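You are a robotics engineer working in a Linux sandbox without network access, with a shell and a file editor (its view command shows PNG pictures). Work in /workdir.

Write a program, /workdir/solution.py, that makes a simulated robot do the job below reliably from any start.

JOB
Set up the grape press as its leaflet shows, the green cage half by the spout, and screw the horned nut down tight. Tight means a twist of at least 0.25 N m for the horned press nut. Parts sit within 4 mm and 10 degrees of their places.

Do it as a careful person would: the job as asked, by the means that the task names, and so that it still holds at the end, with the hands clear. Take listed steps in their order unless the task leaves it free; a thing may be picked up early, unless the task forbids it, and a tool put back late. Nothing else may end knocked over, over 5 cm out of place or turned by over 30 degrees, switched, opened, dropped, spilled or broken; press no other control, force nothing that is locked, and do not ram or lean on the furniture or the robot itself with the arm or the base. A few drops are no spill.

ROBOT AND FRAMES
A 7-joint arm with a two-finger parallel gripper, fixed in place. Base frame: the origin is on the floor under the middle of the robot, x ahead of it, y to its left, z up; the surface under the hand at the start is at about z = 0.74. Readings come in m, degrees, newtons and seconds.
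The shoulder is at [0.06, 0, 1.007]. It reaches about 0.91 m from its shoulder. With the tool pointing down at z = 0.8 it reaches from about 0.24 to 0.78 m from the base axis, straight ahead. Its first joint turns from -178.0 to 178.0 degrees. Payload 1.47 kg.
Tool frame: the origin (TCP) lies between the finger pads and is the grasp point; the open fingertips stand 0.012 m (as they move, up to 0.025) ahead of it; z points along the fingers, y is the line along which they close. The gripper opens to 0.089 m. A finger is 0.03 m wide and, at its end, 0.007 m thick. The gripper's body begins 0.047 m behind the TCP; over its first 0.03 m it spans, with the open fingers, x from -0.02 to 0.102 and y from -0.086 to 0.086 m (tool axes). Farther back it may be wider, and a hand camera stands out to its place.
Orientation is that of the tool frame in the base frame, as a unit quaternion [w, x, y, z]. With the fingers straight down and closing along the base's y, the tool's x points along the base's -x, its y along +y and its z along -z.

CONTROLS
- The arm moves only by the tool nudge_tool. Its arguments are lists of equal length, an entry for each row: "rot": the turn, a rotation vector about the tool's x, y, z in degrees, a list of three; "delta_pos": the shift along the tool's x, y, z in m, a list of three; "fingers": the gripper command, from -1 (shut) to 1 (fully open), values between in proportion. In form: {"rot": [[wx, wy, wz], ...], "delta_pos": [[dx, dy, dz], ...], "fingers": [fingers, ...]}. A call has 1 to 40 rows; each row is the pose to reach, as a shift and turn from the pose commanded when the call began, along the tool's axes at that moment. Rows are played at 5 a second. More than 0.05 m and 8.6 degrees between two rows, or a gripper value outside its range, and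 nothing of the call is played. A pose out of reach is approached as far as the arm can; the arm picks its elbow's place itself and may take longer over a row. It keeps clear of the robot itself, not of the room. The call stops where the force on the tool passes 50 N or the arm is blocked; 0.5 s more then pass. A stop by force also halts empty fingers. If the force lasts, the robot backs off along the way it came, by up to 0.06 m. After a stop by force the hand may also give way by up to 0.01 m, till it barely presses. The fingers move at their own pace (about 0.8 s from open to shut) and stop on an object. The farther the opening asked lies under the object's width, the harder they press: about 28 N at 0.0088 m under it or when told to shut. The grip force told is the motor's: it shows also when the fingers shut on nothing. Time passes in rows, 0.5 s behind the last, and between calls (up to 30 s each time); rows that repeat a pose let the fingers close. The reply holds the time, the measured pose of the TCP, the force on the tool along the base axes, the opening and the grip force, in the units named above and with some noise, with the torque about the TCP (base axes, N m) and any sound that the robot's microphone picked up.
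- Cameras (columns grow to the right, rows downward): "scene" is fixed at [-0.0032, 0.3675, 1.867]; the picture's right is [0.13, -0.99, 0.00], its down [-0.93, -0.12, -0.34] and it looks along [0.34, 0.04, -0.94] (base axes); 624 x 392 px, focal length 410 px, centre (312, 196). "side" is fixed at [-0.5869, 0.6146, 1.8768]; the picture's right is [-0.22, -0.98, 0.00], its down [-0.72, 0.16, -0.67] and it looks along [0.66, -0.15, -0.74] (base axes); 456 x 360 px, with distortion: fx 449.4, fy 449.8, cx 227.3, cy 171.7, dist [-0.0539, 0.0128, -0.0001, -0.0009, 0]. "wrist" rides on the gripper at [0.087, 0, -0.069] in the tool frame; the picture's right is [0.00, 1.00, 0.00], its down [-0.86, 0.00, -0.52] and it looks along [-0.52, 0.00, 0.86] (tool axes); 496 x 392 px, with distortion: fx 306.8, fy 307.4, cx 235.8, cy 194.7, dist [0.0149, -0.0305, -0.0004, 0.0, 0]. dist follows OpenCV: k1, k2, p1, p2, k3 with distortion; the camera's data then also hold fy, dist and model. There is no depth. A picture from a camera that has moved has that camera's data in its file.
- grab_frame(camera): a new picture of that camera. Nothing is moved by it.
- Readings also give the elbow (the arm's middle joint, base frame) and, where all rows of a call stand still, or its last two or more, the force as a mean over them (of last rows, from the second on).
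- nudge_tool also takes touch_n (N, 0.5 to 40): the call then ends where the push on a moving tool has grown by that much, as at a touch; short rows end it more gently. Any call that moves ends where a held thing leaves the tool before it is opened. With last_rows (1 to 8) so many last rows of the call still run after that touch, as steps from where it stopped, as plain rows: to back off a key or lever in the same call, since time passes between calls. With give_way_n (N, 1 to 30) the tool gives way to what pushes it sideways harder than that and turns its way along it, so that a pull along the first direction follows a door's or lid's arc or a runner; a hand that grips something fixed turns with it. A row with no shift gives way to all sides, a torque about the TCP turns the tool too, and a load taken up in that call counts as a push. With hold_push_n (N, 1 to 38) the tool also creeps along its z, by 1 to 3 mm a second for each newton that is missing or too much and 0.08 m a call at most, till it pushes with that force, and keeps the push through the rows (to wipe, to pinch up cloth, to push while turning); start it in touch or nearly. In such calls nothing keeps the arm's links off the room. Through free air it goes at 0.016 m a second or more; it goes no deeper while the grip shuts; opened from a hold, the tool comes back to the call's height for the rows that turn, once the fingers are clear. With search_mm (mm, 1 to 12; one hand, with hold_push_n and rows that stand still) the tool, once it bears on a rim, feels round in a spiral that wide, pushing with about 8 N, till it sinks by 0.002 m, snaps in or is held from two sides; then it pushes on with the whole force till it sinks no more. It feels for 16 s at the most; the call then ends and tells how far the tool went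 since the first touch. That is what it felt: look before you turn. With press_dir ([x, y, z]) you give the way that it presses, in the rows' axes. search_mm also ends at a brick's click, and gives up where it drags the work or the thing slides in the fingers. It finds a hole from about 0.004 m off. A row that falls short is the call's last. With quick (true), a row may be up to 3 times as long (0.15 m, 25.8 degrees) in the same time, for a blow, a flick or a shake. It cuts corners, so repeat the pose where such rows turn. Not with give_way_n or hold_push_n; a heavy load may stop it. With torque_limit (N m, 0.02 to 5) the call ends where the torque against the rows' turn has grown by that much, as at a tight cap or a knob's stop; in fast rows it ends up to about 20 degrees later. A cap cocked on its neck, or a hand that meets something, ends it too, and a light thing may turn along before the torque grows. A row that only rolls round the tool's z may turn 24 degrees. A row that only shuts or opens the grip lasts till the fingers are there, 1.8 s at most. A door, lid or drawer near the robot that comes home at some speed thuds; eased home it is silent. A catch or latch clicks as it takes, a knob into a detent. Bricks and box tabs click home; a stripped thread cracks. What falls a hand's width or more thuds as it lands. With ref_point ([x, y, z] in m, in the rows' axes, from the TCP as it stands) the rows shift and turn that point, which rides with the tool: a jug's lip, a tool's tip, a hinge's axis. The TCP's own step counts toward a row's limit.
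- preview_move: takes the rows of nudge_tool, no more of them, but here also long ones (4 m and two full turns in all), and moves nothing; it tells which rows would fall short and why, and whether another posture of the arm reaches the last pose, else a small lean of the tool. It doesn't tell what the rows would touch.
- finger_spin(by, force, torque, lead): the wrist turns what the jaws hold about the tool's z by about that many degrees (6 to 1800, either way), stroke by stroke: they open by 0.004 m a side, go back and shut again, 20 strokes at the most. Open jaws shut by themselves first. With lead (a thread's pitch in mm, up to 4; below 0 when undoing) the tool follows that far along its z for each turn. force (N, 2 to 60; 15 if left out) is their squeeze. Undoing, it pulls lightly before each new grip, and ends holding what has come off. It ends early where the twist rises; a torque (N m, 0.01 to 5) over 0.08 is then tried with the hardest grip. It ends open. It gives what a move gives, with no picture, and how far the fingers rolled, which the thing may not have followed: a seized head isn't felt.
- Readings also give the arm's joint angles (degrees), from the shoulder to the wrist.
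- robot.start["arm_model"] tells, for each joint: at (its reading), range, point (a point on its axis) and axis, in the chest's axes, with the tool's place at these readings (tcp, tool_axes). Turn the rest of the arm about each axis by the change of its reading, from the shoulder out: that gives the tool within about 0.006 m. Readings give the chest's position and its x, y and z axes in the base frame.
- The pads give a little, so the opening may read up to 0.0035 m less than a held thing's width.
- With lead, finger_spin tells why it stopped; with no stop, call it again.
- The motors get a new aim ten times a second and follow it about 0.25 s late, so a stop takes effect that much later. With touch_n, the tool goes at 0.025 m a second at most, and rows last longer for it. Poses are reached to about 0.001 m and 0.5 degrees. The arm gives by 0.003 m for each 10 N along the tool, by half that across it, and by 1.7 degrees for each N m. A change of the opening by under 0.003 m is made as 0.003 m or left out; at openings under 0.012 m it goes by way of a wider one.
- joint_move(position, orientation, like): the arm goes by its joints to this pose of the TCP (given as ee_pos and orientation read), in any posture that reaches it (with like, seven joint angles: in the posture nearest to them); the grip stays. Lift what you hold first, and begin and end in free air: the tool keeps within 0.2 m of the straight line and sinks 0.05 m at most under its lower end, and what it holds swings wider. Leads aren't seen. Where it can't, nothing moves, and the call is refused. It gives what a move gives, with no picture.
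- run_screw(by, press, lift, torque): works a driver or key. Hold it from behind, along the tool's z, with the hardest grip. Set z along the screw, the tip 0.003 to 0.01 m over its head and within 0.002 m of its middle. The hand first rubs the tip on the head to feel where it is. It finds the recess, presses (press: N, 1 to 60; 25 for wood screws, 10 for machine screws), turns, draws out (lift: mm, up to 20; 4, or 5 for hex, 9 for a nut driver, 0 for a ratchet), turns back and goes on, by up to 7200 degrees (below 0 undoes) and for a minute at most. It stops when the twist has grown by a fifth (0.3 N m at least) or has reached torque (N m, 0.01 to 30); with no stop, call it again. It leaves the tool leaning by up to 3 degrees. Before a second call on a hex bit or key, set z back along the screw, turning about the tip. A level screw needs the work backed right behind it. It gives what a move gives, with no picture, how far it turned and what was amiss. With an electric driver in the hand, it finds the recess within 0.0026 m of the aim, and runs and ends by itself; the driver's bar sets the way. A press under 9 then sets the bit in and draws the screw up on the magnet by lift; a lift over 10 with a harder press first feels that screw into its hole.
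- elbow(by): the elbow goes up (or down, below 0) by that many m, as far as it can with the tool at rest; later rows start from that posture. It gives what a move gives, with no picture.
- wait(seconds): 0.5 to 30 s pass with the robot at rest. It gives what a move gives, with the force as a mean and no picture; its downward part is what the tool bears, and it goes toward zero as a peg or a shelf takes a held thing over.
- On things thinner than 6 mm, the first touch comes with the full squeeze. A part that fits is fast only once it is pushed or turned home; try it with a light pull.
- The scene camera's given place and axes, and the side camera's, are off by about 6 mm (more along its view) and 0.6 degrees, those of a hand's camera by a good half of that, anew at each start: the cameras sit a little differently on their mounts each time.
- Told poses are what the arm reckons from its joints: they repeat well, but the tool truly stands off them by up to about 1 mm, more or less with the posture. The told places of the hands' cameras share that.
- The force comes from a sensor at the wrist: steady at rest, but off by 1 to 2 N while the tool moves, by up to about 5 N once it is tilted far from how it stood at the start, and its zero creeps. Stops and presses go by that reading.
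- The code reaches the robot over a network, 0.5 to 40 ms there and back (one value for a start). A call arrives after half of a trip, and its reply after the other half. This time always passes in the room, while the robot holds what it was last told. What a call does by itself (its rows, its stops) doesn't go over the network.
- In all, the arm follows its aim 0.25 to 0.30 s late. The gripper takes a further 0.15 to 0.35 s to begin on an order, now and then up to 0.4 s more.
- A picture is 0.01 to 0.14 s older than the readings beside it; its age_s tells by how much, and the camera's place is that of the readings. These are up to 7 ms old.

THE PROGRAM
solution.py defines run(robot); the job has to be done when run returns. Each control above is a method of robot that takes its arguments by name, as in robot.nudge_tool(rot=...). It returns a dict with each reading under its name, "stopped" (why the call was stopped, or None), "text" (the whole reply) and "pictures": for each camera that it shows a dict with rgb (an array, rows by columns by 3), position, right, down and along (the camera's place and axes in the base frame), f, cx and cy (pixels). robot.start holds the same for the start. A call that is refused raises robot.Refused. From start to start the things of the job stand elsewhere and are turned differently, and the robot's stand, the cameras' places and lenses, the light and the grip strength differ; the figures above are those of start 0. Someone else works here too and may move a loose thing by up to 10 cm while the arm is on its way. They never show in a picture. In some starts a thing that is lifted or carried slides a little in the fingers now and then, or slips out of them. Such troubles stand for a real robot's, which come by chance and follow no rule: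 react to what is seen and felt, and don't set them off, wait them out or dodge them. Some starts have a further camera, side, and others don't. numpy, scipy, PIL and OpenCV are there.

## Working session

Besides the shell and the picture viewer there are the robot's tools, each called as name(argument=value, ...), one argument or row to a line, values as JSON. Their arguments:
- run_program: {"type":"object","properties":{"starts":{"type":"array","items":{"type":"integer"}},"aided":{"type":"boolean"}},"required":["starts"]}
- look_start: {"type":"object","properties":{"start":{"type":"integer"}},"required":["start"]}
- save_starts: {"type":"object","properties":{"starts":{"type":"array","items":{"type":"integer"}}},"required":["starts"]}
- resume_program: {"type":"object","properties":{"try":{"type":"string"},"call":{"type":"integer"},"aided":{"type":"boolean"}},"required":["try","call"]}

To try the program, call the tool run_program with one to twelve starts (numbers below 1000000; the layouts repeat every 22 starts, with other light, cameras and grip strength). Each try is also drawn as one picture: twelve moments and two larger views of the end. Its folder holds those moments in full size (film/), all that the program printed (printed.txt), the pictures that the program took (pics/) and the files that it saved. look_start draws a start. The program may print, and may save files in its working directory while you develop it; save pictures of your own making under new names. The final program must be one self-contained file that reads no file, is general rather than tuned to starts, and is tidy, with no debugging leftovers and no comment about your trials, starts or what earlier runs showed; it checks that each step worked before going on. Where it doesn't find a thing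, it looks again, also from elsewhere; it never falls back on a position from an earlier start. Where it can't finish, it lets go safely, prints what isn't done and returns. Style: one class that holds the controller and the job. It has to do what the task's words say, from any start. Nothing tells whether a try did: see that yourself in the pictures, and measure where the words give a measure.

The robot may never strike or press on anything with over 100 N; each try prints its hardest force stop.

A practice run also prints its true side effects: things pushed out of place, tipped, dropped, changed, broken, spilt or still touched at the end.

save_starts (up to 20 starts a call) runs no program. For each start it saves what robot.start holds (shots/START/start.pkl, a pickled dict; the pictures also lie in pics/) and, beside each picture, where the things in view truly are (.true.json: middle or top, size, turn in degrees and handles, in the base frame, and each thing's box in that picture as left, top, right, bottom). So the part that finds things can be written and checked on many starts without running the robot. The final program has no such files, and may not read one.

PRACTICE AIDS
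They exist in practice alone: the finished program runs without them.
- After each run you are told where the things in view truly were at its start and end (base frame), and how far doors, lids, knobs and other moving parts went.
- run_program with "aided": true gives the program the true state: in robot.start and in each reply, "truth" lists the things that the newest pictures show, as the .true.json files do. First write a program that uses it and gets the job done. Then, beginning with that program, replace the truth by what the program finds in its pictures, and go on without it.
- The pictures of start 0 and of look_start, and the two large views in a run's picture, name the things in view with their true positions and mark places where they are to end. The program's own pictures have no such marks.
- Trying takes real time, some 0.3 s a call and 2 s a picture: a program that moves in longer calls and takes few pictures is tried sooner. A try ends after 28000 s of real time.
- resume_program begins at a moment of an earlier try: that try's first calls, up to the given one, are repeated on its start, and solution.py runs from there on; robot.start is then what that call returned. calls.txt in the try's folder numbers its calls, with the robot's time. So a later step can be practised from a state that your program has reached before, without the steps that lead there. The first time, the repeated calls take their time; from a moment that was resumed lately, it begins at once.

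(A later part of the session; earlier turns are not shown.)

```bash
cd /workdir; cat src/a_geometry.py src/d_plan.py
```

```text
"""Sets up the grape press as its leaflet shows and screws the horned nut down tight.

Every part is known by a small model of its edges. The wrist camera finds the parts, and the
models are fitted to its pictures before each grasp, in the hand and after each placing.
Models are written in mm, poses are 4 x 4 matrices in m, and angles are in degrees.
"""
from collections import Counter
from functools import lru_cache
from itertools import islice, product
from types import SimpleNamespace as Bag

import cv2
import numpy as np
from numpy.linalg import inv, norm
from scipy.ndimage import maximum_filter1d
from scipy.spatial import ConvexHull
from scipy.spatial.transform import Rotation

MM = 0.001


# ---------------------------------------------------------------- poses

def frame(x=0.0, y=0.0, z=0.0, yaw=0.0, pitch=0.0, roll=0.0):
    """A pose from a place in mm and three angles."""
    pose = np.eye(4)
    pose[:3, :3] = Rotation.from_euler("ZYX", [yaw, pitch, roll], degrees=True).as_matrix()
    pose[:3, 3] = np.array([x, y, z]) * MM
    return pose


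def twist(x):
    """A pose from a shift in mm and a rotation vector."""
    pose = np.eye(4)
    pose[:3, :3] = cv2.Rodrigues(np.radians(x[3:6]))[0]
    pose[:3, 3] = np.asarray(x[:3]) * MM
    return pose


def untwist(pose):
    return np.r_[pose[:3, 3] / MM, Rotation.from_matrix(pose[:3, :3]).as_rotvec(degrees=True)]


def shifted(pose, by):
    """The pose moved along the base axes by so many mm."""
    return frame(*by) @ pose


def raised(pose, mm):
    return shifted(pose, (0, 0, mm))


def downward(x, y, z, yaw=0.0, lean=0.0):
    """A tool pose pointing down, its camera toward yaw, its wrist leaning to the camera's side."""
    return frame(x, y, z, yaw, lean, 180)


def apply(pose, points):
    return np.asarray(points) @ pose[:3, :3].T + pose[:3, 3]


def level(pose, about):
    """The pose set upright by a turn about one of its own places, which is given as a pose."""
    upright = frame(yaw=heading(pose[:, 0]))
    upright[:3, 3] = apply(pose, about[:3, 3]) - apply(upright, about[:3, 3])
    return upright


def unit(v):
    return v / (norm(v, axis=-1, keepdims=True) + 1e-12)


def between(p, q, spacing):
    return np.linspace(p, q, int(norm(q - p) / spacing) + 2)


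def heading(v):
    return np.degrees(np.arctan2(v[1], v[0]))


def tilt(pose):
    return np.degrees(np.arccos(np.clip(pose[2, 2], -1, 1)))


def wrap(angle, period=360):
    return (angle + period / 2) % period - period / 2


def polar(r, angles, z=0.0, at=(0, 0)):
    a = np.radians(np.atleast_1d(angles))
    return np.c_[at[0] + r * np.cos(a), at[1] + r * np.sin(a), np.full(len(a), z)]


# ---------------------------------------------------------------- models
# A model is a list of pieces. An "edge" piece holds samples of [point, direction, radius]; a
# radius makes the sample the outline of a round body. A "solid" piece is a convex body.

def line(p, q, r=0.0):
    p, q = np.array(p, float), np.array(q, float)
    n = max(3, round(norm(q - p) / 3))
    points = np.linspace(p, q, 2 * n + 1)[1::2]
    return [("edge", np.c_[points, np.tile(unit(q - p), (n, 1)), np.full(n, r)])]


def path(*points):
    return [piece for p, q in zip(points, points[1:]) for piece in line(p, q)]


def arc(r, z, at=(0, 0), span=(0, 360)):
    turn = span[1] - span[0]
    n = round(max(r * np.radians(turn) / 3, turn / 22))
    a = np.linspace(*span, 2 * n + 1)[1::2]
    return [("edge", np.c_[polar(r, a, z, at), polar(1, a + 90), np.zeros(n)])]


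def rod(p, q, r):
    return line(p, q, r) + line(p, q, -r)


def solid(points):
    return [("solid", np.array(points, float))]


def ball(centre, r):
    axes = polar(1, np.arange(0, 360, 30))
    body = np.r_[axes, axes[:, [0, 2, 1]], axes[:, [2, 0, 1]]] * r + centre
    return [("edge", np.c_[np.tile(centre, (12, 1)), axes, np.full(12, r)])] + solid(body)


def column(r, z0, z1, at=(0, 0), span=(0, 360)):
    a = np.linspace(*span, 25)
    return solid(np.r_[polar(r, a, z0, at), polar(r, a, z1, at)])


def drum(r, z0, z1, at=(0, 0)):
    return arc(r, z0, at) + arc(r, z1, at) + rod((*at, z0), (*at, z1), r) + column(r, z0, z1, at)


def corners(x, y, z, yaw=0.0):
    ring = [(x[0], y[0]), (x[1], y[0]), (x[1], y[1]), (x[0], y[1])]
    return apply(frame(yaw=yaw), [(*corner, height) for height in z for corner in ring])


def slab(x, y, z, yaw=0.0):
    return solid(corners(x, y, z, yaw))


def box(x, y, z, yaw=0.0):
    c = corners(x, y, z, yaw)
    posts = [piece for p, q in zip(c[:4], c[4:]) for piece in line(p, q)]
    return path(*c[:4], c[0]) + path(*c[4:], c[4]) + posts + solid(c)


def surface(body, spacing):
    """Points spread over the faces of a convex body."""
    faces = body.points[ConvexHull(body.points).simplices]
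    return np.vstack([between(a, end, spacing) for a, b, c in faces for end in between(b, c, spacing)])


def thinned(points, cell):
    return points[np.sort(np.unique(points // cell, axis=0, return_index=True)[1])]


def shape(pieces):
    """Turns pieces into edge samples, convex bodies, points all over them and points in them, in m."""
    edges = np.vstack([a for kind, a in pieces if kind == "edge"] + [np.zeros((0, 7))])
    bodies = []
    for points in (a * MM for kind, a in pieces if kind == "solid"):
        planes = np.unique(ConvexHull(points).equations.round(6), axis=0)
        middle = (points.min(0) + points.max(0)) / 2
        bodies.append(Bag(points=points, planes=planes, middle=middle,
                          radius=norm(points - middle, axis=1).max()))
    edges = edges * [MM, MM, MM, 1, 1, 1, MM]
    points = thinned(np.vstack([edges[:, :3], *(surface(body, 9 * MM) for body in bodies)]), 3 * MM)
    core = np.vstack([(body.points + body.middle) / 2 for body in bodies] + [np.zeros((0, 3))])
    return Bag(edges=edges, bodies=bodies, points=points, core=thinned(core, 3 * MM),
               middle=(points.min(0) + points.max(0)) / 2)


FLOOR, SPINDLE_TOP = 36.2, 182


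def press_model():
    """The base: the origin is on the table under the spindle, x points to the spout."""
    top = 51.3
    m = arc(106, top, span=(11.4, 348.6)) + arc(100.7, top, span=(7.7, 352.3))
    m += arc(98.8, FLOOR, span=(7.7, 352.3)) + column(105, 31.5, FLOOR)
    for a in range(18, 350, 12):
        m += slab((101, 105.7), (-11, 11), (31.5, top), a)
    for s in (1, -1):
        rim = [(104, 20.9), (140, 20.9), (140, 13.4), (120.6, 13.4), (120.6, 17.7), (115.5, 17.7),
               (115.5, 13.4), (100, 13.4)]
        m += path(*[(x, s * y, top) for x, y in rim])
        m += path((104, s * 13.4, FLOOR), (140, s * 13.4, FLOOR), (140, s * 13.4, top))
        m += path((104, s * 20.9, 32), (140, s * 20.9, 32), (140, s * 20.9, top))
        m += slab((100, 140), (s * 13.4, s * 20.9), (32, top))
    m += line((140, -13.4, FLOOR), (140, 13.4, FLOOR)) + line((140, -20.9, 32), (140, 20.9, 32))
    m += slab((100, 140), (-20.9, 20.9), (32, FLOOR))
    m += arc(5.4, SPINDLE_TOP) + rod((0, 0, FLOOR), (0, 0, SPINDLE_TOP - 3), 7.7)
    m += column(7.7, FLOOR, SPINDLE_TOP)
    for foot in polar(106, (60, 180, 300)):
        m += arc(16.8, 5, foot[:2]) + column(16.8, 0, 5, foot[:2])
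    for stud in polar(87.5, (40, 140, 220, 320)):
        m += column(3.5, FLOOR, FLOOR + 8, stud[:2])
    return m


def board_model():
    """The origin is the middle of the notch, x points to the knob."""
    m = column(68, 0, 14, span=(-89, 89))
    for z in (0, 14):
        m += arc(68, z, span=(-89, 89)) + arc(14, z, span=(-86, 86))
        m += line((1, 14, z), (1, 68, z)) + line((1, -14, z), (1, -68, z))
    m += line((1, 68, 0), (1, 68, 14)) + line((1, -68, 0), (1, -68, 14))
    return m + drum(8.8, 26, 33, (42, 0)) + arc(6.5, 14, (42, 0)) + column(6.5, 14, 26, (42, 0))


def cage_model(lug):
    """The origin is on the cage's axis, x points to the middle of the wall."""
    m = []
    for k in range(10):
        c = corners((72, 80), (-10, 10), (0, 82), (k - 4.5) * 18)
        m += path(*c[4:], c[4]) + line(c[1], c[2]) + line(c[0], c[3]) + solid(c)
        for i in {0: (0, 1), 9: (2, 3)}.get(k, ()):
            m += line(c[i], c[i + 4])
    for z in (12, 24, 60, 72):
        m += arc(82.4, z, span=(-80, 80))
    for y in (96, -96):
        m += drum(8, lug, lug + 20, (0, y)) + arc(3.7, lug + 20, (0, y))
    return m


def nut_model():
    m = drum(19, 3, 20.4) + arc(16, 23.4) + arc(8.35, 23.4) + column(16, 0, 23.4)
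    for s in (1, -1):
        m += rod((s * 19, 0, 13.4), (s * 32, 0, 13.4), 5.4) + ball((s * 47, 0, 31.5), 7.7)
        m += rod((s * 38, 0, 16), (s * 42, 0, 22), 5.4) + slab((s * 19, s * 42), (-4, 4), (9, 18))
    return m


def pin_model():
    m = arc(6.5, 77) + rod((0, 0, 66), (0, 0, 75), 8) + column(8, 66, 76)
    m += arc(6.5, 46.6) + rod((0, 0, 46.6), (0, 0, 62), 6.5) + column(6.5, 46.6, 66)
    return m + rod((0, 0, 3), (0, 0, 46.6), 3) + column(3, 0, 46.6)


def glint_model():
    """A lying pin: its flanks mirror the table, and only a bright stripe shows."""
    m = []
    for r, z0, z1 in ((2.2, 2, 24), (2.2, 24, 46.6), (4.2, 46.6, 64), (4.8, 67, 77)):
        m += rod((0, 0, z0), (0, 0, z1), r) + column(r, z0, z1)
    return m + arc(2.2, 2) + arc(4.2, 46.6) + arc(4.8, 77)


SHAPES = {name: shape(model) for name, model in dict(
    press=press_model(),
    rack=box((-67, 67), (-24, 24), (0, 30)),
    strainer=box((-2.9, 2.9), (-16.2, 16.2), (28, 39)) + box((-1.55, 1.55), (-17, 17), (0, 28)),
    sleeve=drum(12, 0, 60) + arc(8.5, 60),
    board=board_model(),
    block=box((-49.85, 49.85), (-11.85, 11.85), (0, 24)),
    black=cage_model(23),
    green=cage_model(45),
    pin=pin_model(),
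    glint=glint_model(),
    plate=(box((-42, 42), (-24, 24), (0, 9)) + arc(21, 9) + arc(18, 20) + arc(8.9, 20)
           + column(18, 9, 20)),
    ring=drum(17.7, 0, 9) + arc(8.6, 9),
    nut=nut_model(),
).items()}


# ---------------------------------------------------------------- the hand

CAMERA = frame(86.6, 0, -69.8, pitch=-31.17) @ frame(yaw=90)
OPEN = 88.9
OPEN_FINGERS = shape([piece for s in (1, -1) for piece in (
    line((-14.2, s * 44.45, 7), (-14.2, s * 44.45, -17))
    + line((-10, s * 44.45, 10.2), (11, s * 44.45, 10.2))
    + path(*[(14, s * y, 11.6) for y in (47, 48, 49, 50)])
    + line((16, s * 51.5, 7), (16, s * 51.5, -5)))])


def fingertip(opening):
    """How far the fingertips stand ahead of the TCP at this opening, in mm."""
    return np.sqrt(55 ** 2 - (opening / 2 - 9) ** 2) - 29.9


@lru_cache(maxsize=None)
def hand_shape(opening):
    """The gripper and its camera in the tool frame, with points spread over their faces."""
    h, t = opening / 2, fingertip(opening)
    elbow = (52 + 0.76 * h, -37 - 0.7 * h)
    m = []
    for s in (1, -1):
        for half, section in (
                (15.7, [(h, t), (h + 7, t), (h + 7, t - 42), (h, t - 42)]),
                (8.5, [(h + 7, t - 9), (h + 13, t - 9), (h + 13, t - 42), (h + 7, t - 42)]),
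                (14.5, [(h, t - 42), (h + 14, t - 40), elbow, (45, -90), (12, -75)])):
            m += solid([(x, s * y, z) for x in (-half, half) for y, z in section])
    fingers = shape(m)
    m += solid(np.r_[corners((-22, 31), (-51, 51), [-44]), corners((-39, 39), (-47, 47), [-150])])
    m += slab((-59, -30), (-19, 19), (-119, -78)) + slab((70, 108), (-23, 23), (-99, -63))
    m += slab((30, 80), (-12, 12), (-125, -77)) + slab((-45, 45), (-45, 45), (-230, -150))
    tips = [body.points for body in fingers.bodies] + [surface(body, 4 * MM) for body in fingers.bodies]
    points = np.vstack([*tips, shape(m).points])
    return Bag(fingers=fingers, points=thinned(points, np.where(points[:, 2:] > -20 * MM, 2.5, 7) * MM))


def gap(points, things, limit=30.0, overhangs=False):
    """How near the points come to the things, in mm (below 0 inside, at most limit).

    The room under a thing counts as taken, as it is for what comes from above, unless
    overhangs is set.
    """
    for thing in things:
        normals_of = thing.pose[:3, :3].T
        for body in thing.shape.bodies:
            middle = apply(thing.pose, body.middle)
            near = points[norm(points[:, :2] - middle[:2], axis=1) < body.radius + max(limit, 0) * MM]
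            if len(near):
                normals = body.planes[:, :3] @ normals_of
                distance = (near - thing.pose[:3, 3]) @ normals.T + body.planes[:, 3]
                sides = overhangs | (normals[:, 2] > -0.7)
                limit = min(limit, distance[:, sides].max(1).min() / MM)
    return limit


def relief(things, middle, margin, cell=3 * MM, size=440):
    """Gives a function that tells the height of what stands under points, or margin cells from them."""
    low = middle[:2] - cell * size / 2
    heights = np.full((size, size), middle[2], np.float32)
    for thing, body in ((thing, body) for thing in things for body in thing.shape.bodies):
        points, mask = apply(thing.pose, body.points), np.zeros((size, size), np.uint8)
        rim = ((points[:, :2] - low) / cell)[:, ::-1].round().astype(np.int32)
        i, j = np.nonzero(cv2.fillConvexPoly(mask, cv2.convexHull(rim), 1))
        normals = body.planes[:, :3] @ thing.pose[:3, :3].T
        up = normals[:, 2] > 0.2
        under = np.c_[np.c_[i, j] * cell + low, np.zeros(len(i))] - thing.pose[:3, 3]
        tops = -(under @ normals[up].T + body.planes[up, 3]) / normals[up, 2]
        heights[i, j] = np.maximum(heights[i, j], tops.min(1, initial=points[:, 2].max()))
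    heights = cv2.dilate(heights, cv2.getStructuringElement(cv2.MORPH_ELLIPSE, (2 * margin + 1,) * 2))

    def height(points):
        cells = np.clip(((points[..., :2] - low) / cell).round().astype(int), 0, size - 1)
        return heights[cells[..., 0], cells[..., 1]]

    return height


# ---------------------------------------------------------------- the arm

def arm_from(start):
    model, chest = start["arm_model"], np.array(start["chest position"])
    tool = np.eye(4)
    tool[:3, :3] = Rotation.from_matrix(np.transpose(model["tool_axes"])).as_matrix()
    tool[:3, 3] = chest + model["tcp"]
    limits = np.array(model["range"])
    limits[3], limits[5, 0] = (25, 168), 7    # the elbow stays bent, the hand clear of the arm
    return Bag(at=np.array(model["at"]), limits=limits, tool=tool,
               points=chest + model["point"], axes=unit(np.array(model["axis"])), known={})


def bearing(arm, place):
    return heading(place - arm.points[0])


def posture(arm, pose, reserve=5):
    """The joint angles, with the elbow up, that reach the pose with so many degrees to spare;
    else None."""
    key = (pose.round(4) + 0.0).tobytes()
    if key not in arm.known:
        arm.known[key] = solve_posture(arm, pose)
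    angles = arm.known[key]
    inside = (angles > arm.limits[:, 0] + reserve) & (angles < arm.limits[:, 1] - reserve)
    return angles if inside.all() else None


def forward(arm, angles):
    """The tool's pose at these joint angles, and a point and the axis of each joint."""
    chain, joints = np.eye(4), []
    for point, axis, turn in zip(arm.points, arm.axes, angles - arm.at):
        joints.append((apply(chain, point), chain[:3, :3] @ axis))
        joint = twist(np.r_[0, 0, 0, axis * turn])
        joint[:3, 3] = point - joint[:3, :3] @ point
        chain = chain @ joint
    return chain @ arm.tool, np.array(joints)


def solve_posture(arm, pose):
    facing = bearing(arm, pose[:3, 3])
    angles = np.array([facing, 10, 0, 80, 0, 90, wrap(facing - heading(pose[:3, 0]))])
    free = [0, 1, 3, 4, 5, 6]
    for _ in range(15):
        now, joints = forward(arm, angles)
        error = np.r_[pose[:3, 3] - now[:3, 3],
                      Rotation.from_matrix(pose[:3, :3] @ now[:3, :3].T).as_rotvec()]
        if norm(error) < 1e-4:
            angles[6] = wrap(angles[6])
            return angles
        points, axes = joints[free].transpose(1, 0, 2)
        slopes = np.c_[np.cross(axes, now[:3, 3] - points), axes].T
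        step = np.degrees(np.linalg.solve(slopes.T @ slopes + 1e-6 * np.eye(6), slopes.T @ error))
        angles[free] += step * min(1, 25 / abs(step).max())
    return angles * np.nan


# ---------------------------------------------------------------- the leaflet's steps and the grips

def step(label, name, x=0.0, y=0.0, z=FLOOR, yaw=0.0, entry=0.0, lobby=(0, 0, 12)):
    """A part's seat in the press's frame. entry: how far above the seat it begins to go in;
    lobby: from where it comes to that point (x leads away from the spindle)."""
    away = heading((x, y)) if x or y else yaw
    return Bag(label=label, name=name, seat=frame(x, y, z, yaw), entry=entry,
               lobby=apply(frame(yaw=away), lobby) + (0, 0, entry))


BOARD_TOP = FLOOR + 14
PLATE_SEAT = BOARD_TOP + 3 * 24
NUT_SEAT = PLATE_SEAT + 29
THREAD_TOP = 163
STEPS = [
    step("strainer in the spout", "strainer", x=118.05, entry=15),
    step("sleeve on the spindle", "sleeve", entry=SPINDLE_TOP - FLOOR),
    step("back board", "board", yaw=180, lobby=(14, 0, 24)),
    step("front board", "board", lobby=(14, 0, 24)),
    *[step(f"block of layer {layer + 1}", "block", *polar(27, side + 90 * layer)[0, :2],
           z=BOARD_TOP + 24 * layer, yaw=90 * layer, lobby=(10, 0, 14))
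      for layer in range(3) for side in (90, 270)],
    step("black cage half", "black", yaw=180, lobby=(8, 0, 28)),
    step("green cage half", "green", lobby=(12, 0, 28)),
    step("first pin", "pin", y=96, z=FLOOR + 18.4, entry=46.6),
    step("second pin", "pin", y=-96, z=FLOOR + 18.4, entry=46.6),
    step("pressure plate", "plate", z=PLATE_SEAT, yaw=90, entry=SPINDLE_TOP - PLATE_SEAT),
    step("thrust ring", "ring", z=PLATE_SEAT + 20, entry=SPINDLE_TOP - PLATE_SEAT - 20),
    step("horned nut", "nut", z=THREAD_TOP, entry=SPINDLE_TOP - THREAD_TOP),
]


def grip(point, width, yaw, depth, lean=0.0, side=0.0, cost=0.0, roll=0.0):
    """A way to hold a part: its point lies between the pads, depth behind their ends and side
    toward the camera. tool and pads are poses in the part's frame; the fingers may close to
    within slack of the width."""
    pads = frame(*point, yaw) @ frame(roll=roll) @ downward(0, 0, 0, 0, lean)
    return Bag(tool=pads @ frame(-side, 0, depth - fingertip(width)), pads=pads, width=width,
               slack=3.5, cost=cost + abs(lean) / 30)


def grips(name):
    """The ways to hold this part with which it can be seated, each with a cost."""
    around, both = range(0, 360, 15), (0, 180)
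    if name == "strainer":
        return ([grip((0, 0, 33), 8, yaw + 90, 15) for yaw in both]
                + [grip((-2.5, 0, 36), 33, 180, 3, lean, -12, 4) for lean in (32, 38)])
    if name == "sleeve":
        return ([grip((0, 0, 50), 24, yaw, 9, lean, -4) for yaw in around for lean in (28, 33)]
                + [grip((0, 0, 50), 24, 180, 8, lean, -9, 4) for lean in (38, 45)])
    if name == "board":
        return [grip((42, 0, 29.5), 17.6, yaw, 13 - abs(lean) / 6, lean, cost=abs(wrap(yaw)) / 90)
                for yaw in around for lean in (8, 16, -10, -20, -30, -38)]
    if name == "block":
        return [grip((*polar(out, yaw)[0, :2], 20), 24, yaw, depth - 4, lean, cost=(19 - depth) / 5)
                for yaw in both for depth in (19, 14, 11, 8)
                for out, lean in ((40, 0), (35, 8), (29, 16), (40, -15), (-40, 0), (0, 0), (0, -20))]
    if name in ("green", "black"):
        return [grip((*polar(76.5, a)[0, :2], 72), 11, a + 90 + yaw, 12, lean, cost=abs(a) / 18)
                for a in (0, 9, -9, 27, -27, 45, -45) for yaw in both
                for lean in (0, -15, 15, -30, 30)]
    if name == "pin":
        return ([grip((0, 0, 71), 16, yaw, 17, side=side) for yaw in around for side in (5, -5)]
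                + [grip((0, 0, 71), 16, 180, 4.5, lean, -11, 4) for lean in (40, 47, 54)])
    if name == "plate":
        return [grip((0, 0, 5), 48, yaw, 3.5) for yaw in both]
    if name == "ring":
        return [grip((0, 0, 5), 36, yaw, 3.5) for yaw in around]
    return [grip((0, 0, 12), 38, yaw, 9.5) for yaw in both]


def rough_grips(name):
    """Ways to hold a part from any side, good enough to move it from where it lies badly."""
    around = range(0, 180, 30)
    pinches = dict(    # point, width, yaw, roll
        strainer=[((-2.5, 0, 26), 34, 0, 0), ((0, 0, 33), 8, 90, 0), ((0, 0, 8), 3, 90, 0)],
        sleeve=[((0, 0, z), 24, yaw, 0) for z in (10, 30, 50) for yaw in (0, 30, -30)],
        board=([((42, 0, 29.5), 17.6, yaw, 0) for yaw in around]
               + [((8, y, 7), 14, 0, 90) for y in (-40, 40)]),
        block=[((x, 0, 12), width, 0, roll) for x in (0, -22, 22, -42, 42)
               for width, roll in ((24, 0), (24, 90), (32, 45), (32, -45))],
        pin=[((0, 0, 69), 16, yaw, 0) for yaw in (0, 30, -30)] + [((0, 0, 28), 6, 0, 0)],
        plate=[((x, 0, 5), *way) for x in (-32, 32) for way in ((48, 0, 0), (9, 0, 90))] + [((0, 0, 5), 48, 0, 0)],
        ring=[((0, 0, 5), 36, yaw, 0) for yaw in around] + [((-10, 0, 4.5), 9, 0, 90)],
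        nut=[((0, 0, 12), 38, yaw, 0) for yaw in (0, 25, -25)] + [((0, 0, 12), 23, 0, 90)],
    ).get(name) or [((*polar(78, a)[0, :2], z), 13, a + 90, 0) for a in range(-81, 82, 18) for z in (20, 62)]
    ways = []
    for (point, width, yaw, roll), flip, lean in product(pinches, (0, 180), range(-180, 180, 15)):
        for depth, side in product((11, 7, 4.2, 1.8), (0, 11, -11)):
            way = grip(point, width, yaw, depth, lean, side, roll=roll + flip)
            way.cost = (12 / (depth + 2) + abs(side) / 20 + (abs(roll) == 45)
                        + norm(point - SHAPES[name].middle / MM) / 60)
            way.slack = 8
            ways.append(way)
    return ways


# The tilts at which a part may be left on the table, the best first. All other parts are flat
# and fall upright even from a steep tilt.
SET_DOWNS = dict(pin=(86,), strainer=(85,), sleeve=(0, 90), black=(0, 20, 90), green=(0, 20, 90))


def tipped(way, angle):
    """The turn that tilts a part by this angle so that the grip comes more from above."""
    axis = unit(np.cross((0, 0, 1), way.tool[:3, 2]) + way.tool[:3, 1] * 1e-3)
    return twist(np.r_[0, 0, 0, axis * angle])


def from_above(name, turn, way):
    """Whether a grip comes from above and clears both the table and the part, with the part
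    turned like this on the table."""
    pose, part = turn @ way.tool, Bag(shape=SHAPES[name], pose=turn)
    if pose[2, 2] > -0.55 or abs(pose[2, 1]) > 0.7:
        return False
    points = apply(pose, hand_shape(round(way.width + 5)).points)
    return (points[:, 2].min() > apply(turn, part.shape.points)[:, 2].min() + 0.8 * MM
            and gap(points, [part], 1, overhangs=True) > 0.5)


def turns(name):
    """The turns about its own axis that leave a part looking the same."""
    return range(0, 360, KINDS[name].period or 15)


def sits(name, pose, seat, leniency=1.0):
    """Whether a part at this pose is well within the tolerance of its seat."""
    middle = SHAPES[name].middle
    off = (apply(inv(seat) @ pose, middle) - middle) / MM
    period = KINDS[name].period
    turned = wrap(heading((inv(seat) @ pose)[:, 0]), period) if period else 0
    if name == "nut":
        off[2], turned = max(off[2], 0), 0
    return max(norm(off) / 3.3, abs(turned) / 7.5, tilt(inv(seat) @ pose) / 6) < leniency
```

```bash
cd /workdir; sed -n 1,440p src/e_job.py
```

```text
# ---------------------------------------------------------------- the controller and the job

CRUISE = 235    # mm over the table at which the hand and its load clear everything
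LEEWAY = 21     # mm that a carried part keeps over what is under it
TIGHT = 0.5     # N m
TRIES = 10      # so often a step is taken up before the job is given up


class PressJob:
    def __init__(self, robot):
        self.robot = robot
        self.arm = arm_from(robot.start)
        self.take_reading(robot.start)
        self.aim = self.tool    # the pose last commanded
        self.fingers = OPEN     # the opening asked, in mm
        self.mount = CAMERA     # the wrist camera in the tool frame
        self.table = 0.74
        self.press = None
        self.area = None        # the bounds of the table top that is known
        self.things = []        # all that is known to stand on the table or in the press
        self.held = None
        self.slots = {}         # for each kind, the slot of the rack that was emptied last
        self.focus = None       # where the part in work was last known to be
        self.grips = lru_cache(None)(grips)    # kept, so that their costs can follow how they fare
        self.rough_grips = lru_cache(None)(rough_grips)
        self.tight = False

    # ------------------------------------------------------------ moving

    def take_reading(self, reply):
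        self.reading = reply
        self.width = reply["gripper_width"] / MM
        self.tool = np.eye(4)
        self.tool[:3, :3] = Rotation.from_quat(np.roll(reply["orientation"], -1)).as_matrix()
        self.tool[:3, 3] = reply["ee_pos"]

    def call(self, control, **arguments):
        """Works a control and tells why it was stopped, if it was."""
        try:
            self.take_reading(getattr(self.robot, control)(**arguments))
        except self.robot.Refused:
            return "refused"
        if self.held:
            self.focus = apply(self.tool @ self.held.in_hand, self.held.shape.middle)
            if self.width < self.held.least or "left the tool" in str(self.reading["stopped"]):
                name, self.held, self.aim = self.held.name, None, self.tool
                raise RuntimeError(f"the {name} slipped out of the fingers")
        return self.reading["stopped"]

    def play(self, poses, **options):
        """Plays tool poses as the rows of one call and tells why it was stopped, if it was."""
        rows = np.array([untwist(inv(self.aim) @ pose) for pose in poses])
        stopped = self.call("nudge_tool", rot=rows[:, 3:].tolist(), delta_pos=(rows[:, :3] * MM).tolist(),
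                            fingers=[float(2 * self.fingers / OPEN - 1)] * len(rows), **options)
        if stopped or "hold_push_n" in options:
            line = np.linspace(0, 1, 400)[:, None] * rows[-1]
            reached = line[norm(line - untwist(inv(self.aim) @ self.tool), axis=1).argmin()]
            poses = [self.aim @ twist(reached)]
        self.aim = poses[-1] if norm(untwist(inv(poses[-1]) @ self.tool)) < 4 else self.tool
        return stopped

    def glide(self, goals, stride=25.0, **options):
        """Goes straight from goal to goal, stride mm a row, and tells why it was stopped, if it was."""
        poses = []
        for start, goal in zip([self.aim, *goals], goals):
            way = untwist(inv(start) @ goal)
            n = int(max(norm(way[:3]) / stride, norm(way[3:]) / 7)) + 1
            poses += [start @ twist(way * (k + 1) / n) for k in range(n)]
        for first in range(0, len(poses), 40):
            stopped = self.play(poses[first:first + 40], **options)
            if stopped:
                return stopped
        return None

    def move(self, goal, stride=25.0, **options):
        return self.glide([goal], stride, **options)

    def go(self, goal, stride=25.0, **options):
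        """Like move, but the way has to be free."""
        stopped = self.move(goal, stride, **options)
        if stopped or norm(self.tool[:3, 3] - goal[:3, 3]) > 6 * MM:
            raise RuntimeError(f"the hand did not get to its place ({stopped or 'out of reach'})")

    def trimmed(self, goal):
        """The pose to command so that the tool, which stands a little off its aim, meets the goal."""
        return shifted(goal, (self.aim - self.tool)[:3, 3] / MM)

    def set_fingers(self, opening):
        self.fingers = min(opening, OPEN)
        self.play([self.aim] * 4)

    def hand_points(self, pose, opening):
        return apply(pose, hand_shape(round(opening)).points)

    def load_points(self, pose):
        """Points on the hand and on what it holds, with the tool at this pose."""
        points = self.hand_points(pose, self.width)
        if self.held:
            points = np.r_[points, apply(pose @ self.held.in_hand, self.held.shape.points)]
        return points

    def ascent(self, pose):
        """The way from this pose to cruising height: straight up as far as the arm reaches, and
        from there drawn toward the robot. Gives the corner and the end of that way."""
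        climb = max(0, CRUISE - (self.load_points(pose)[:, 2].min() - self.table) / MM)
        inward = polar(1, bearing(self.arm, pose[:3, 3]) + 180)[0]
        above = [raised(pose, mm) for mm in np.arange(climb, 0, -10)]
        drawn = [shifted(pose, inward * pull + (0, 0, climb)) for pull in (*range(0, 240, 20), -30, -60)]
        return [next((p for p in poses if posture(self.arm, p, 2) is not None), pose)
                for poses in (above, drawn)]

    def follow(self, poses, **options):
        for pose in poses:
            if norm(pose[:3, 3] - self.aim[:3, 3]) > 3 * MM:
                self.go(pose, **options)

    def reach(self, pose):
        angles = posture(self.arm, pose, 0)
        if angles is None:
            raise RuntimeError("a place is out of reach")
        return angles

    def swing(self, goal, splits=3):
        """Goes to a high pose by the joints; a way that would dip too low is split and raised."""
        angles = self.reach(goal)
        way = [forward(self.arm, a)[0] for a in np.linspace(self.reading["joint angles"], angles, 11)]
        turn = np.roll(Rotation.from_matrix(goal[:3, :3]).as_quat(), 1)
        if min(gap(self.load_points(pose), self.things) for pose in way[1:-1]) > 15 or not splits:
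            stopped = self.call("joint_move", position=goal[:3, 3].tolist(), orientation=turn.tolist(),
                                like=angles.tolist())
            self.aim = self.tool if stopped else goal
            if not stopped:
                return
            if stopped != "refused":
                raise RuntimeError(f"the arm did not get to its place ({stopped})")
            if not splits:
                return self.go(goal)
        self.swing(self.ascent(way[5])[1], splits - 1)
        self.swing(goal, splits - 1)

    def travel(self, goal):
        """Goes up, over at cruising height and feels its way down to the goal."""
        self.follow(self.ascent(self.aim))
        corner, high = self.ascent(goal)
        self.swing(high)
        self.follow([corner, goal], touch_n=10)

    def low_ways(self, goal):
        """Curved ways for the held part to the tool pose goal, each as low as the things under
        it allow. The lowest and shortest, far from the table's edge, come first: there a part
        that slips does least harm."""
        angles = np.array(self.reading["joint angles"])
        change = self.reach(goal) - angles
        middle = apply(self.held.in_hand, self.held.shape.middle)
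        first, last = apply(self.aim, middle), apply(goal, middle)
        n = int(max(norm(last - first) / (14 * MM), norm(change[4:]) / 4.5)) + 6
        t = np.linspace(0, 1, n)[:, None]
        points = self.load_points(np.eye(4))
        points = thinned(points[points[:, 2] > -0.17] - middle, 7 * MM)
        height = relief(self.things, self.press.pose[:3, 3], 2)
        bends = np.r_[[(0, 0, 0)], polar(0.15, range(0, 360, 45))]
        options = []
        for turning in (t, np.minimum(1, t / 0.7), np.maximum(0, t - 0.3) / 0.7):
            turns_by = np.array([forward(self.arm, angles + change * k)[0][:3, :3] for k in turning])
            cloud = (turns_by @ points.T).transpose(0, 2, 1).astype(np.float32)
            for bend, last_bend in ((a, b) for a in bends for b in bends):
                way = first + (last - first) * t + 3 * t * (1 - t) * ((1 - t) * bend + t * last_bend)
                floor = (height(cloud + way[:, None]) - cloud[..., 2]).max(1)
                way[:, 2] = maximum_filter1d(floor, 3) + LEEWAY * MM
                outside = (way[:, :2] @ self.area[:, :2].T + self.area[:, 2]).max(1)
                risk = (way[:, 2] + cloud[..., 2].min(1) - self.table + 0.04 + (outside > 0.01)
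                        + np.maximum(0, outside + 0.05))
                options.append((norm(np.gradient(way, axis=0), axis=1) @ risk, way, turns_by))
        for _, way, turns_by in sorted(options, key=lambda option: option[0]):
            poses = np.tile(np.eye(4), (n, 1, 1))
            poses[:, :3, :3], poses[:, :3, 3] = turns_by, way - turns_by @ middle
            yield list(poses)

    def carry(self, goal):
        """Takes the held part to the tool pose goal, low and slowly where the arm can."""
        for poses in self.low_ways(goal):
            if all(posture(self.arm, pose, 0) is not None for pose in poses[::3]):
                poses[-1][2, 3] = max(poses[-1][2, 3], goal[2, 3])
                stopped = self.glide(poses, 22)
                if stopped:
                    raise RuntimeError(f"the {self.held.name} did not get to its place ({stopped})")
                return
        self.travel(self.ascent(goal)[0])

    # ------------------------------------------------------------ seeing

    def snap(self):
        self.call("wait", seconds=0.5)
        picture = self.robot.grab_frame(camera="wrist")["pictures"]["wrist"]
        view = make_view(picture, self.reading["ee_pos"], self.width)
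        view.pose = view.tool @ self.mount
        return view

    def look_at(self, place, distance=0.36, turn=0, leans=(-31, -20, -10, 0, -42)):
        """Takes a picture of a place from above; gives a list of the one view, or an empty one."""
        for lean in leans:
            pose = downward(0, 0, 0, bearing(self.arm, place) + turn, lean)
            camera = pose @ CAMERA
            pose[:3, 3] = place - camera[:3, 2] * distance - camera[:3, 3]
            angles = posture(self.arm, pose)
            if angles is not None and angles[3] < 152:
                self.travel(pose)
                return [self.snap()]
        return []

    def add(self, name, pose, model=None):
        """Notes a thing; its task is the step that it fulfils, once it does."""
        thing = Bag(name=name, pose=pose, shape=model or SHAPES[name], task=None)
        self.things.append(thing)
        return thing

    def forget(self, thing):
        self.things = self.others(thing)

    def others(self, thing):
        return [other for other in self.things if other is not thing]

    def find_press(self):
        """Takes hints from the fixed cameras, then looks along the table until the press shows."""
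        hints = [candidates("press", [make_view(picture)], self.table, 1)[0]
                 for name, picture in self.robot.start["pictures"].items() if name != "wrist"]
        places = [pose[:3, 3] for _, pose in sorted(hints, key=lambda hint: -hint[0])]
        start = bearing(self.arm, self.tool[:3, 3])
        places += list(polar(0.55, start + np.array([0, 35, -35, 70, -70, 105, -105]), self.table,
                             self.arm.points[0]))
        for place in places:
            for _ in range(2):
                views = self.look_at(place, 0.45)
                if not views:
                    break
                likeness, pose = candidates("press", views, self.table, 1)[0]
                centred = norm(pose[:3, 3] - place) < 0.06
                if likeness > 1.3 and centred:
                    return pose, views
                if centred or likeness < 0.6:
                    break
                place = pose[:3, 3]
        raise RuntimeError("the press base was not found")

    def calibrate(self, press, views):
        """Finds the press and the wrist camera's true mount together, from views all round."""
        for turn, lean in ((-140, 0), (-60, -35), (20, 0), (80, -31), (150, -10)):
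            views += self.look_at(press[:3, 3] + (0, 0, 0.05), 0.33, turn, (lean, lean - 12))
        steady = Bag(**{**vars(views[0]), "tool": None, "tone": np.mean([v.tone for v in views], 0)})
        fingers = (steady, OPEN_FINGERS, [])
        fit = fit_edges([fingers], lambda x: [inv(CAMERA @ twist(x))], [4, 4, 4, 0, 0, 0],
                        (24, 16, 10, 6, 4, 3, 2))
        mount = CAMERA @ twist(fit.x)
        views[0].pose = views[0].tool @ mount
        press = fit_part("press", press, views[:1], [], [8, 8, 4, 0, 0, 3], (8, 6, 4, 3, 2)).pose
        trusted = views
        for slack, reaches in ((0.1, (10, 8, 6, 4, 3, 2)), (0.4, (4, 3, 2)), (0.4, (3, 2, 2))):
            def poses(x):
                camera = mount @ twist(x[6:12])
                cameras = [shifted(view.tool @ camera, error)
                           for view, error in zip(trusted, x[12:].reshape(-1, 3))]
                return [inv(camera)] + [inv(pose) @ press @ twist(x[:6]) for pose in cameras]

            spread = [6, 6, 6, 0, 0, 3] + [2] * 3 + [0.5] * 3 + [slack] * 3 * len(trusted)
            fit = fit_edges([fingers] + [(view, SHAPES["press"], []) for view in trusted],
                            poses, spread, reaches)
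            press, mount = press @ twist(fit.x[:6]), mount @ twist(fit.x[6:12])
            good = fit.support[1:] > max(0.45, 0.7 * fit.support[1:].max())
            trusted = views if len(trusted) < len(views) else [v for v, ok in zip(views, good) if ok]
        if good.sum() < 4:
            raise RuntimeError("the pictures of the press base do not agree")
        self.mount, self.table, self.focus = mount, press[2, 3], press[:3, 3]
        self.press = self.add("press", press)
        for view in views:
            view.pose = view.tool @ mount
        return views

    def missing(self):
        known = [thing.name for thing in self.things]
        return [name for name, part in KINDS.items() if known.count(name) < part.count]

    def refit(self, thing, views, slack=2.0):
        """Fits a part to the views, leaving it at rest on what it lies on."""
        upright = tilt(thing.pose) < 8
        lean = 2 if upright and thing.name in RACKED else 0
        spread = [slack, slack, 0.4, lean, lean, slack if KINDS[thing.name].period or not upright else 0]
        return fit_part(thing.name, thing.pose, views, self.others(thing), spread)

    def settled(self, name, pose):
        """The pose set exactly on the table, if the part rests there."""
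        model = SHAPES[name]
        for pitch in (0, *RESTS[name]) if name in ("pin", "strainer", "sleeve") else (0,):
            rest = frame(yaw=heading(pose[:, 1]) - 90, pitch=pitch)
            z = self.table - (apply(rest, model.points)[:, 2].min() if pitch else -KINDS[name].foot * MM)
            rest[:3, 3] = apply(pose, model.middle) - apply(rest, model.middle)
            if norm(untwist(inv(rest) @ pose)[3:]) < (7 if pitch else 4) and abs(rest[2, 3] - z) < 3.5 * MM:
                rest[2, 3] = z
                return rest
        return pose

    def detect(self, views):
        """Adds the parts that are missing so far and show in the views."""
        for name in self.missing():
            part, found = KINDS[name], []
            for likeness, pose in candidates(name, views, self.table, part.count + 3):
                if likeness < part.proof - 0.9:
                    continue
                starts = (0, 18, -18) if name in ("green", "black") else (0,)
                fit = max((self.refit(Bag(name=name, pose=pose @ frame(yaw=yaw)), views, 3)
                           for yaw in starts), key=lambda fit: fit.mean)
                if len(starts) == 1 or (greenness(fit.pose, views) > 0.25) == (name == "green"):
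                    found.append((likeness + fit.mean, fit.pose))
            for proof, pose in sorted(found, key=lambda item: -item[0]):
                rivals = [thing for thing in self.things if thing.name != "rack"
                          or name not in RACKED]
                free = gap(apply(pose, SHAPES[name].core), rivals, overhangs=True) > 0
                if proof > part.proof and free and name in self.missing():
                    self.add(name, self.settled(name, pose))

    def survey(self, views):
        """Looks over the table round the press until every part is found."""
        first = [(120, -330), (-70, -330), (-90, -170), (130, -90), (140, 110), (-20, 190),
                 (-50, 350), (130, 330)]
        further = [(200, 0), (40, 500), (-180, 330), (-200, 0), (-200, -330), (40, -500)]
        for spots in (first, further):
            for x, y in spots:
                views += self.look_at(apply(self.press.pose, (x * MM, y * MM, 0)))
            if not any(thing.name == "leaflet" for thing in self.things):
                sheet = leaflet_shape(views, self.press.pose)
                if sheet:
                    self.add("leaflet", self.press.pose, sheet)
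            self.review(views)
            self.detect(views)
            if not self.missing():
                break
        places = apply(self.press.pose, np.c_[first, np.zeros(len(first))] * MM)
        self.search(views, [self.focus, *places], 0.4)
        if self.area is None:
            known = [apply(t.pose, t.shape.points)[:, :2] for t in self.things if t.name != "leaflet"]
            self.area = ConvexHull(np.vstack(known)).equations

    def review(self, views):
        """Checks the loose parts against new views and forgets those that have gone."""
        for thing in self.loose():
            fit = self.refit(thing, views)
            if fit.count.sum() > 30:
                thing.pose = self.settled(thing.name, np.r_[fit.pose[:2], thing.pose[2:3], fit.pose[3:]])
                if fit.mean < (0.4 if tilt(thing.pose) < 8 else 0.55):
                    self.forget(thing)

    def search(self, views, places, proof):
        """Hunts round the places for the missing parts, however they may lie, and adds those
        that show with this proof. Where one shows in doubt, it is looked at again."""
        for name in self.missing():
            while name in self.missing() and name in RESTS:
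                seats = [self.press.pose @ task.seat for task in self.to_do() if task.name == name]
                fits = [fit for place in places
                        for fit in hunt(name, views, self.things, np.r_[place[:2], self.table], seats[:1])]
                fit = max(fits, key=lambda fit: fit.proof, default=None)
                if fit and 0.25 < fit.proof < 0.7:
                    place = apply(fit.pose, SHAPES[name].middle)
                    views += self.look_round(place, 25)
                    fit = [*hunt(name, views, self.things, np.r_[place[:2], self.table], [fit.pose]), fit][0]
                if not fit or fit.proof < proof:
                    break
                self.add(name, self.settled(name, fit.pose))

    def check_seated(self, views):
        """Finds the seated parts again that the views should show, but not in their places."""
        for thing in [thing for thing in self.things if thing.task]:
            fit = self.refit(thing, views)
            if fit.count.sum() > 0.5 * len(thing.shape.edges):
                fits = [fit] if fit.mean > 0.5 else [
                    fit for fit in hunt(thing.name, views, self.others(thing), self.press.pose[:3, 3], [fit.pose])
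                    if fit.proof > 0.65]
                if fits and not sits(thing.name, fits[0].pose, self.press.pose @ thing.task.seat, 1.3):
                    thing.pose, thing.task = fits[0].pose, None

    def look_round(self, place, side=0):
        """Views of one place from several sides."""
        views = []
        for turn, lean in ((0, -31), (80, -5), (-80, -5), (0, -55), (0, -5), (50, -20), (-50, -20), (0, -45)):
            if len(views) < 4:
                views += self.look_at(place, 0.33, turn + side, (lean, lean - 10))
        return views

    def loose(self):
        return [thing for thing in self.things if thing.name in RESTS and not thing.task]

    # ------------------------------------------------------------ planning

    def room(self, pose, opening, things, approach=None):
        """The hand's clearance in mm at this pose and all the way up from it; with an approach,
        on the way to that place beside it and up from there."""
        points = self.hand_points(pose, opening)
        if points[:, 2].min() < self.table + 0.8 * MM:
            return -1.0
        if approach is None:
            return gap(points, things, 6.0)
        clear = gap(points + approach * MM, things, 6.0)
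        for share in (0, 0.3, 0.6):
            clear = gap(points + approach * MM * share, things, clear, overhangs=True) if clear > 0 else clear
        return clear

    def pick_plan(self, thing, way, others):
        """How to take the thing with this grip: the tool's pose, the opening, the approach if it
        is not from straight above, and a cost."""
        pose = thing.pose @ way.tool
        if pose[2, 2] > -0.55 or abs(pose[2, 1]) > 0.7 or self.room(pose, way.width + 5, []) < 0:
            return None
        points = self.hand_points(pose, way.width + 5)
        if gap(points, [*others, thing], 1, overhangs=True) < 0.5:
            return None
        if posture(self.arm, pose) is None or posture(self.arm, raised(pose, 95)) is None:
            return None
        sideways = unit(np.cross(pose[:3, 1], (0, 0, 1)))
        for approach in (None, -35 * pose[:3, 2], *(sideways * mm for mm in (20, -20, 40, -40))):
            options = []
            for play in (7, 4.5, 2.5):
                clear = min(self.room(pose, way.width + 2 * play, others, approach),
                            self.room(pose, way.width, others, approach))
                if self.room(pose, way.width + 2 * play, [thing], approach) > 0:
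                    options.append((min(clear, play), play))
                if clear >= play:
                    break
            clear, play = max(options, default=(0, 0))
            if clear >= 0.5:
                cost = way.cost + 6 / clear + 6 * abs(pose[2, 1]) + 2 * (approach is not None)
                return Bag(thing=thing, way=way, pose=pose, opening=way.width + 2 * play,
                           approach=approach, cost=cost)
        return None

    def place_plan(self, task, way, seat, things):
        """How to bring a part that is held with this grip to the seat: its pose there and a cost."""
        options, over = [], max(25, SPINDLE_TOP + 22 - task.seat[2, 3] / MM)
        for exact in (seat @ frame(yaw=turn) for turn in turns(task.name)):
            for pose in self.fudges(task.name, way, exact):
                angles = posture(self.arm, pose @ way.tool)
```

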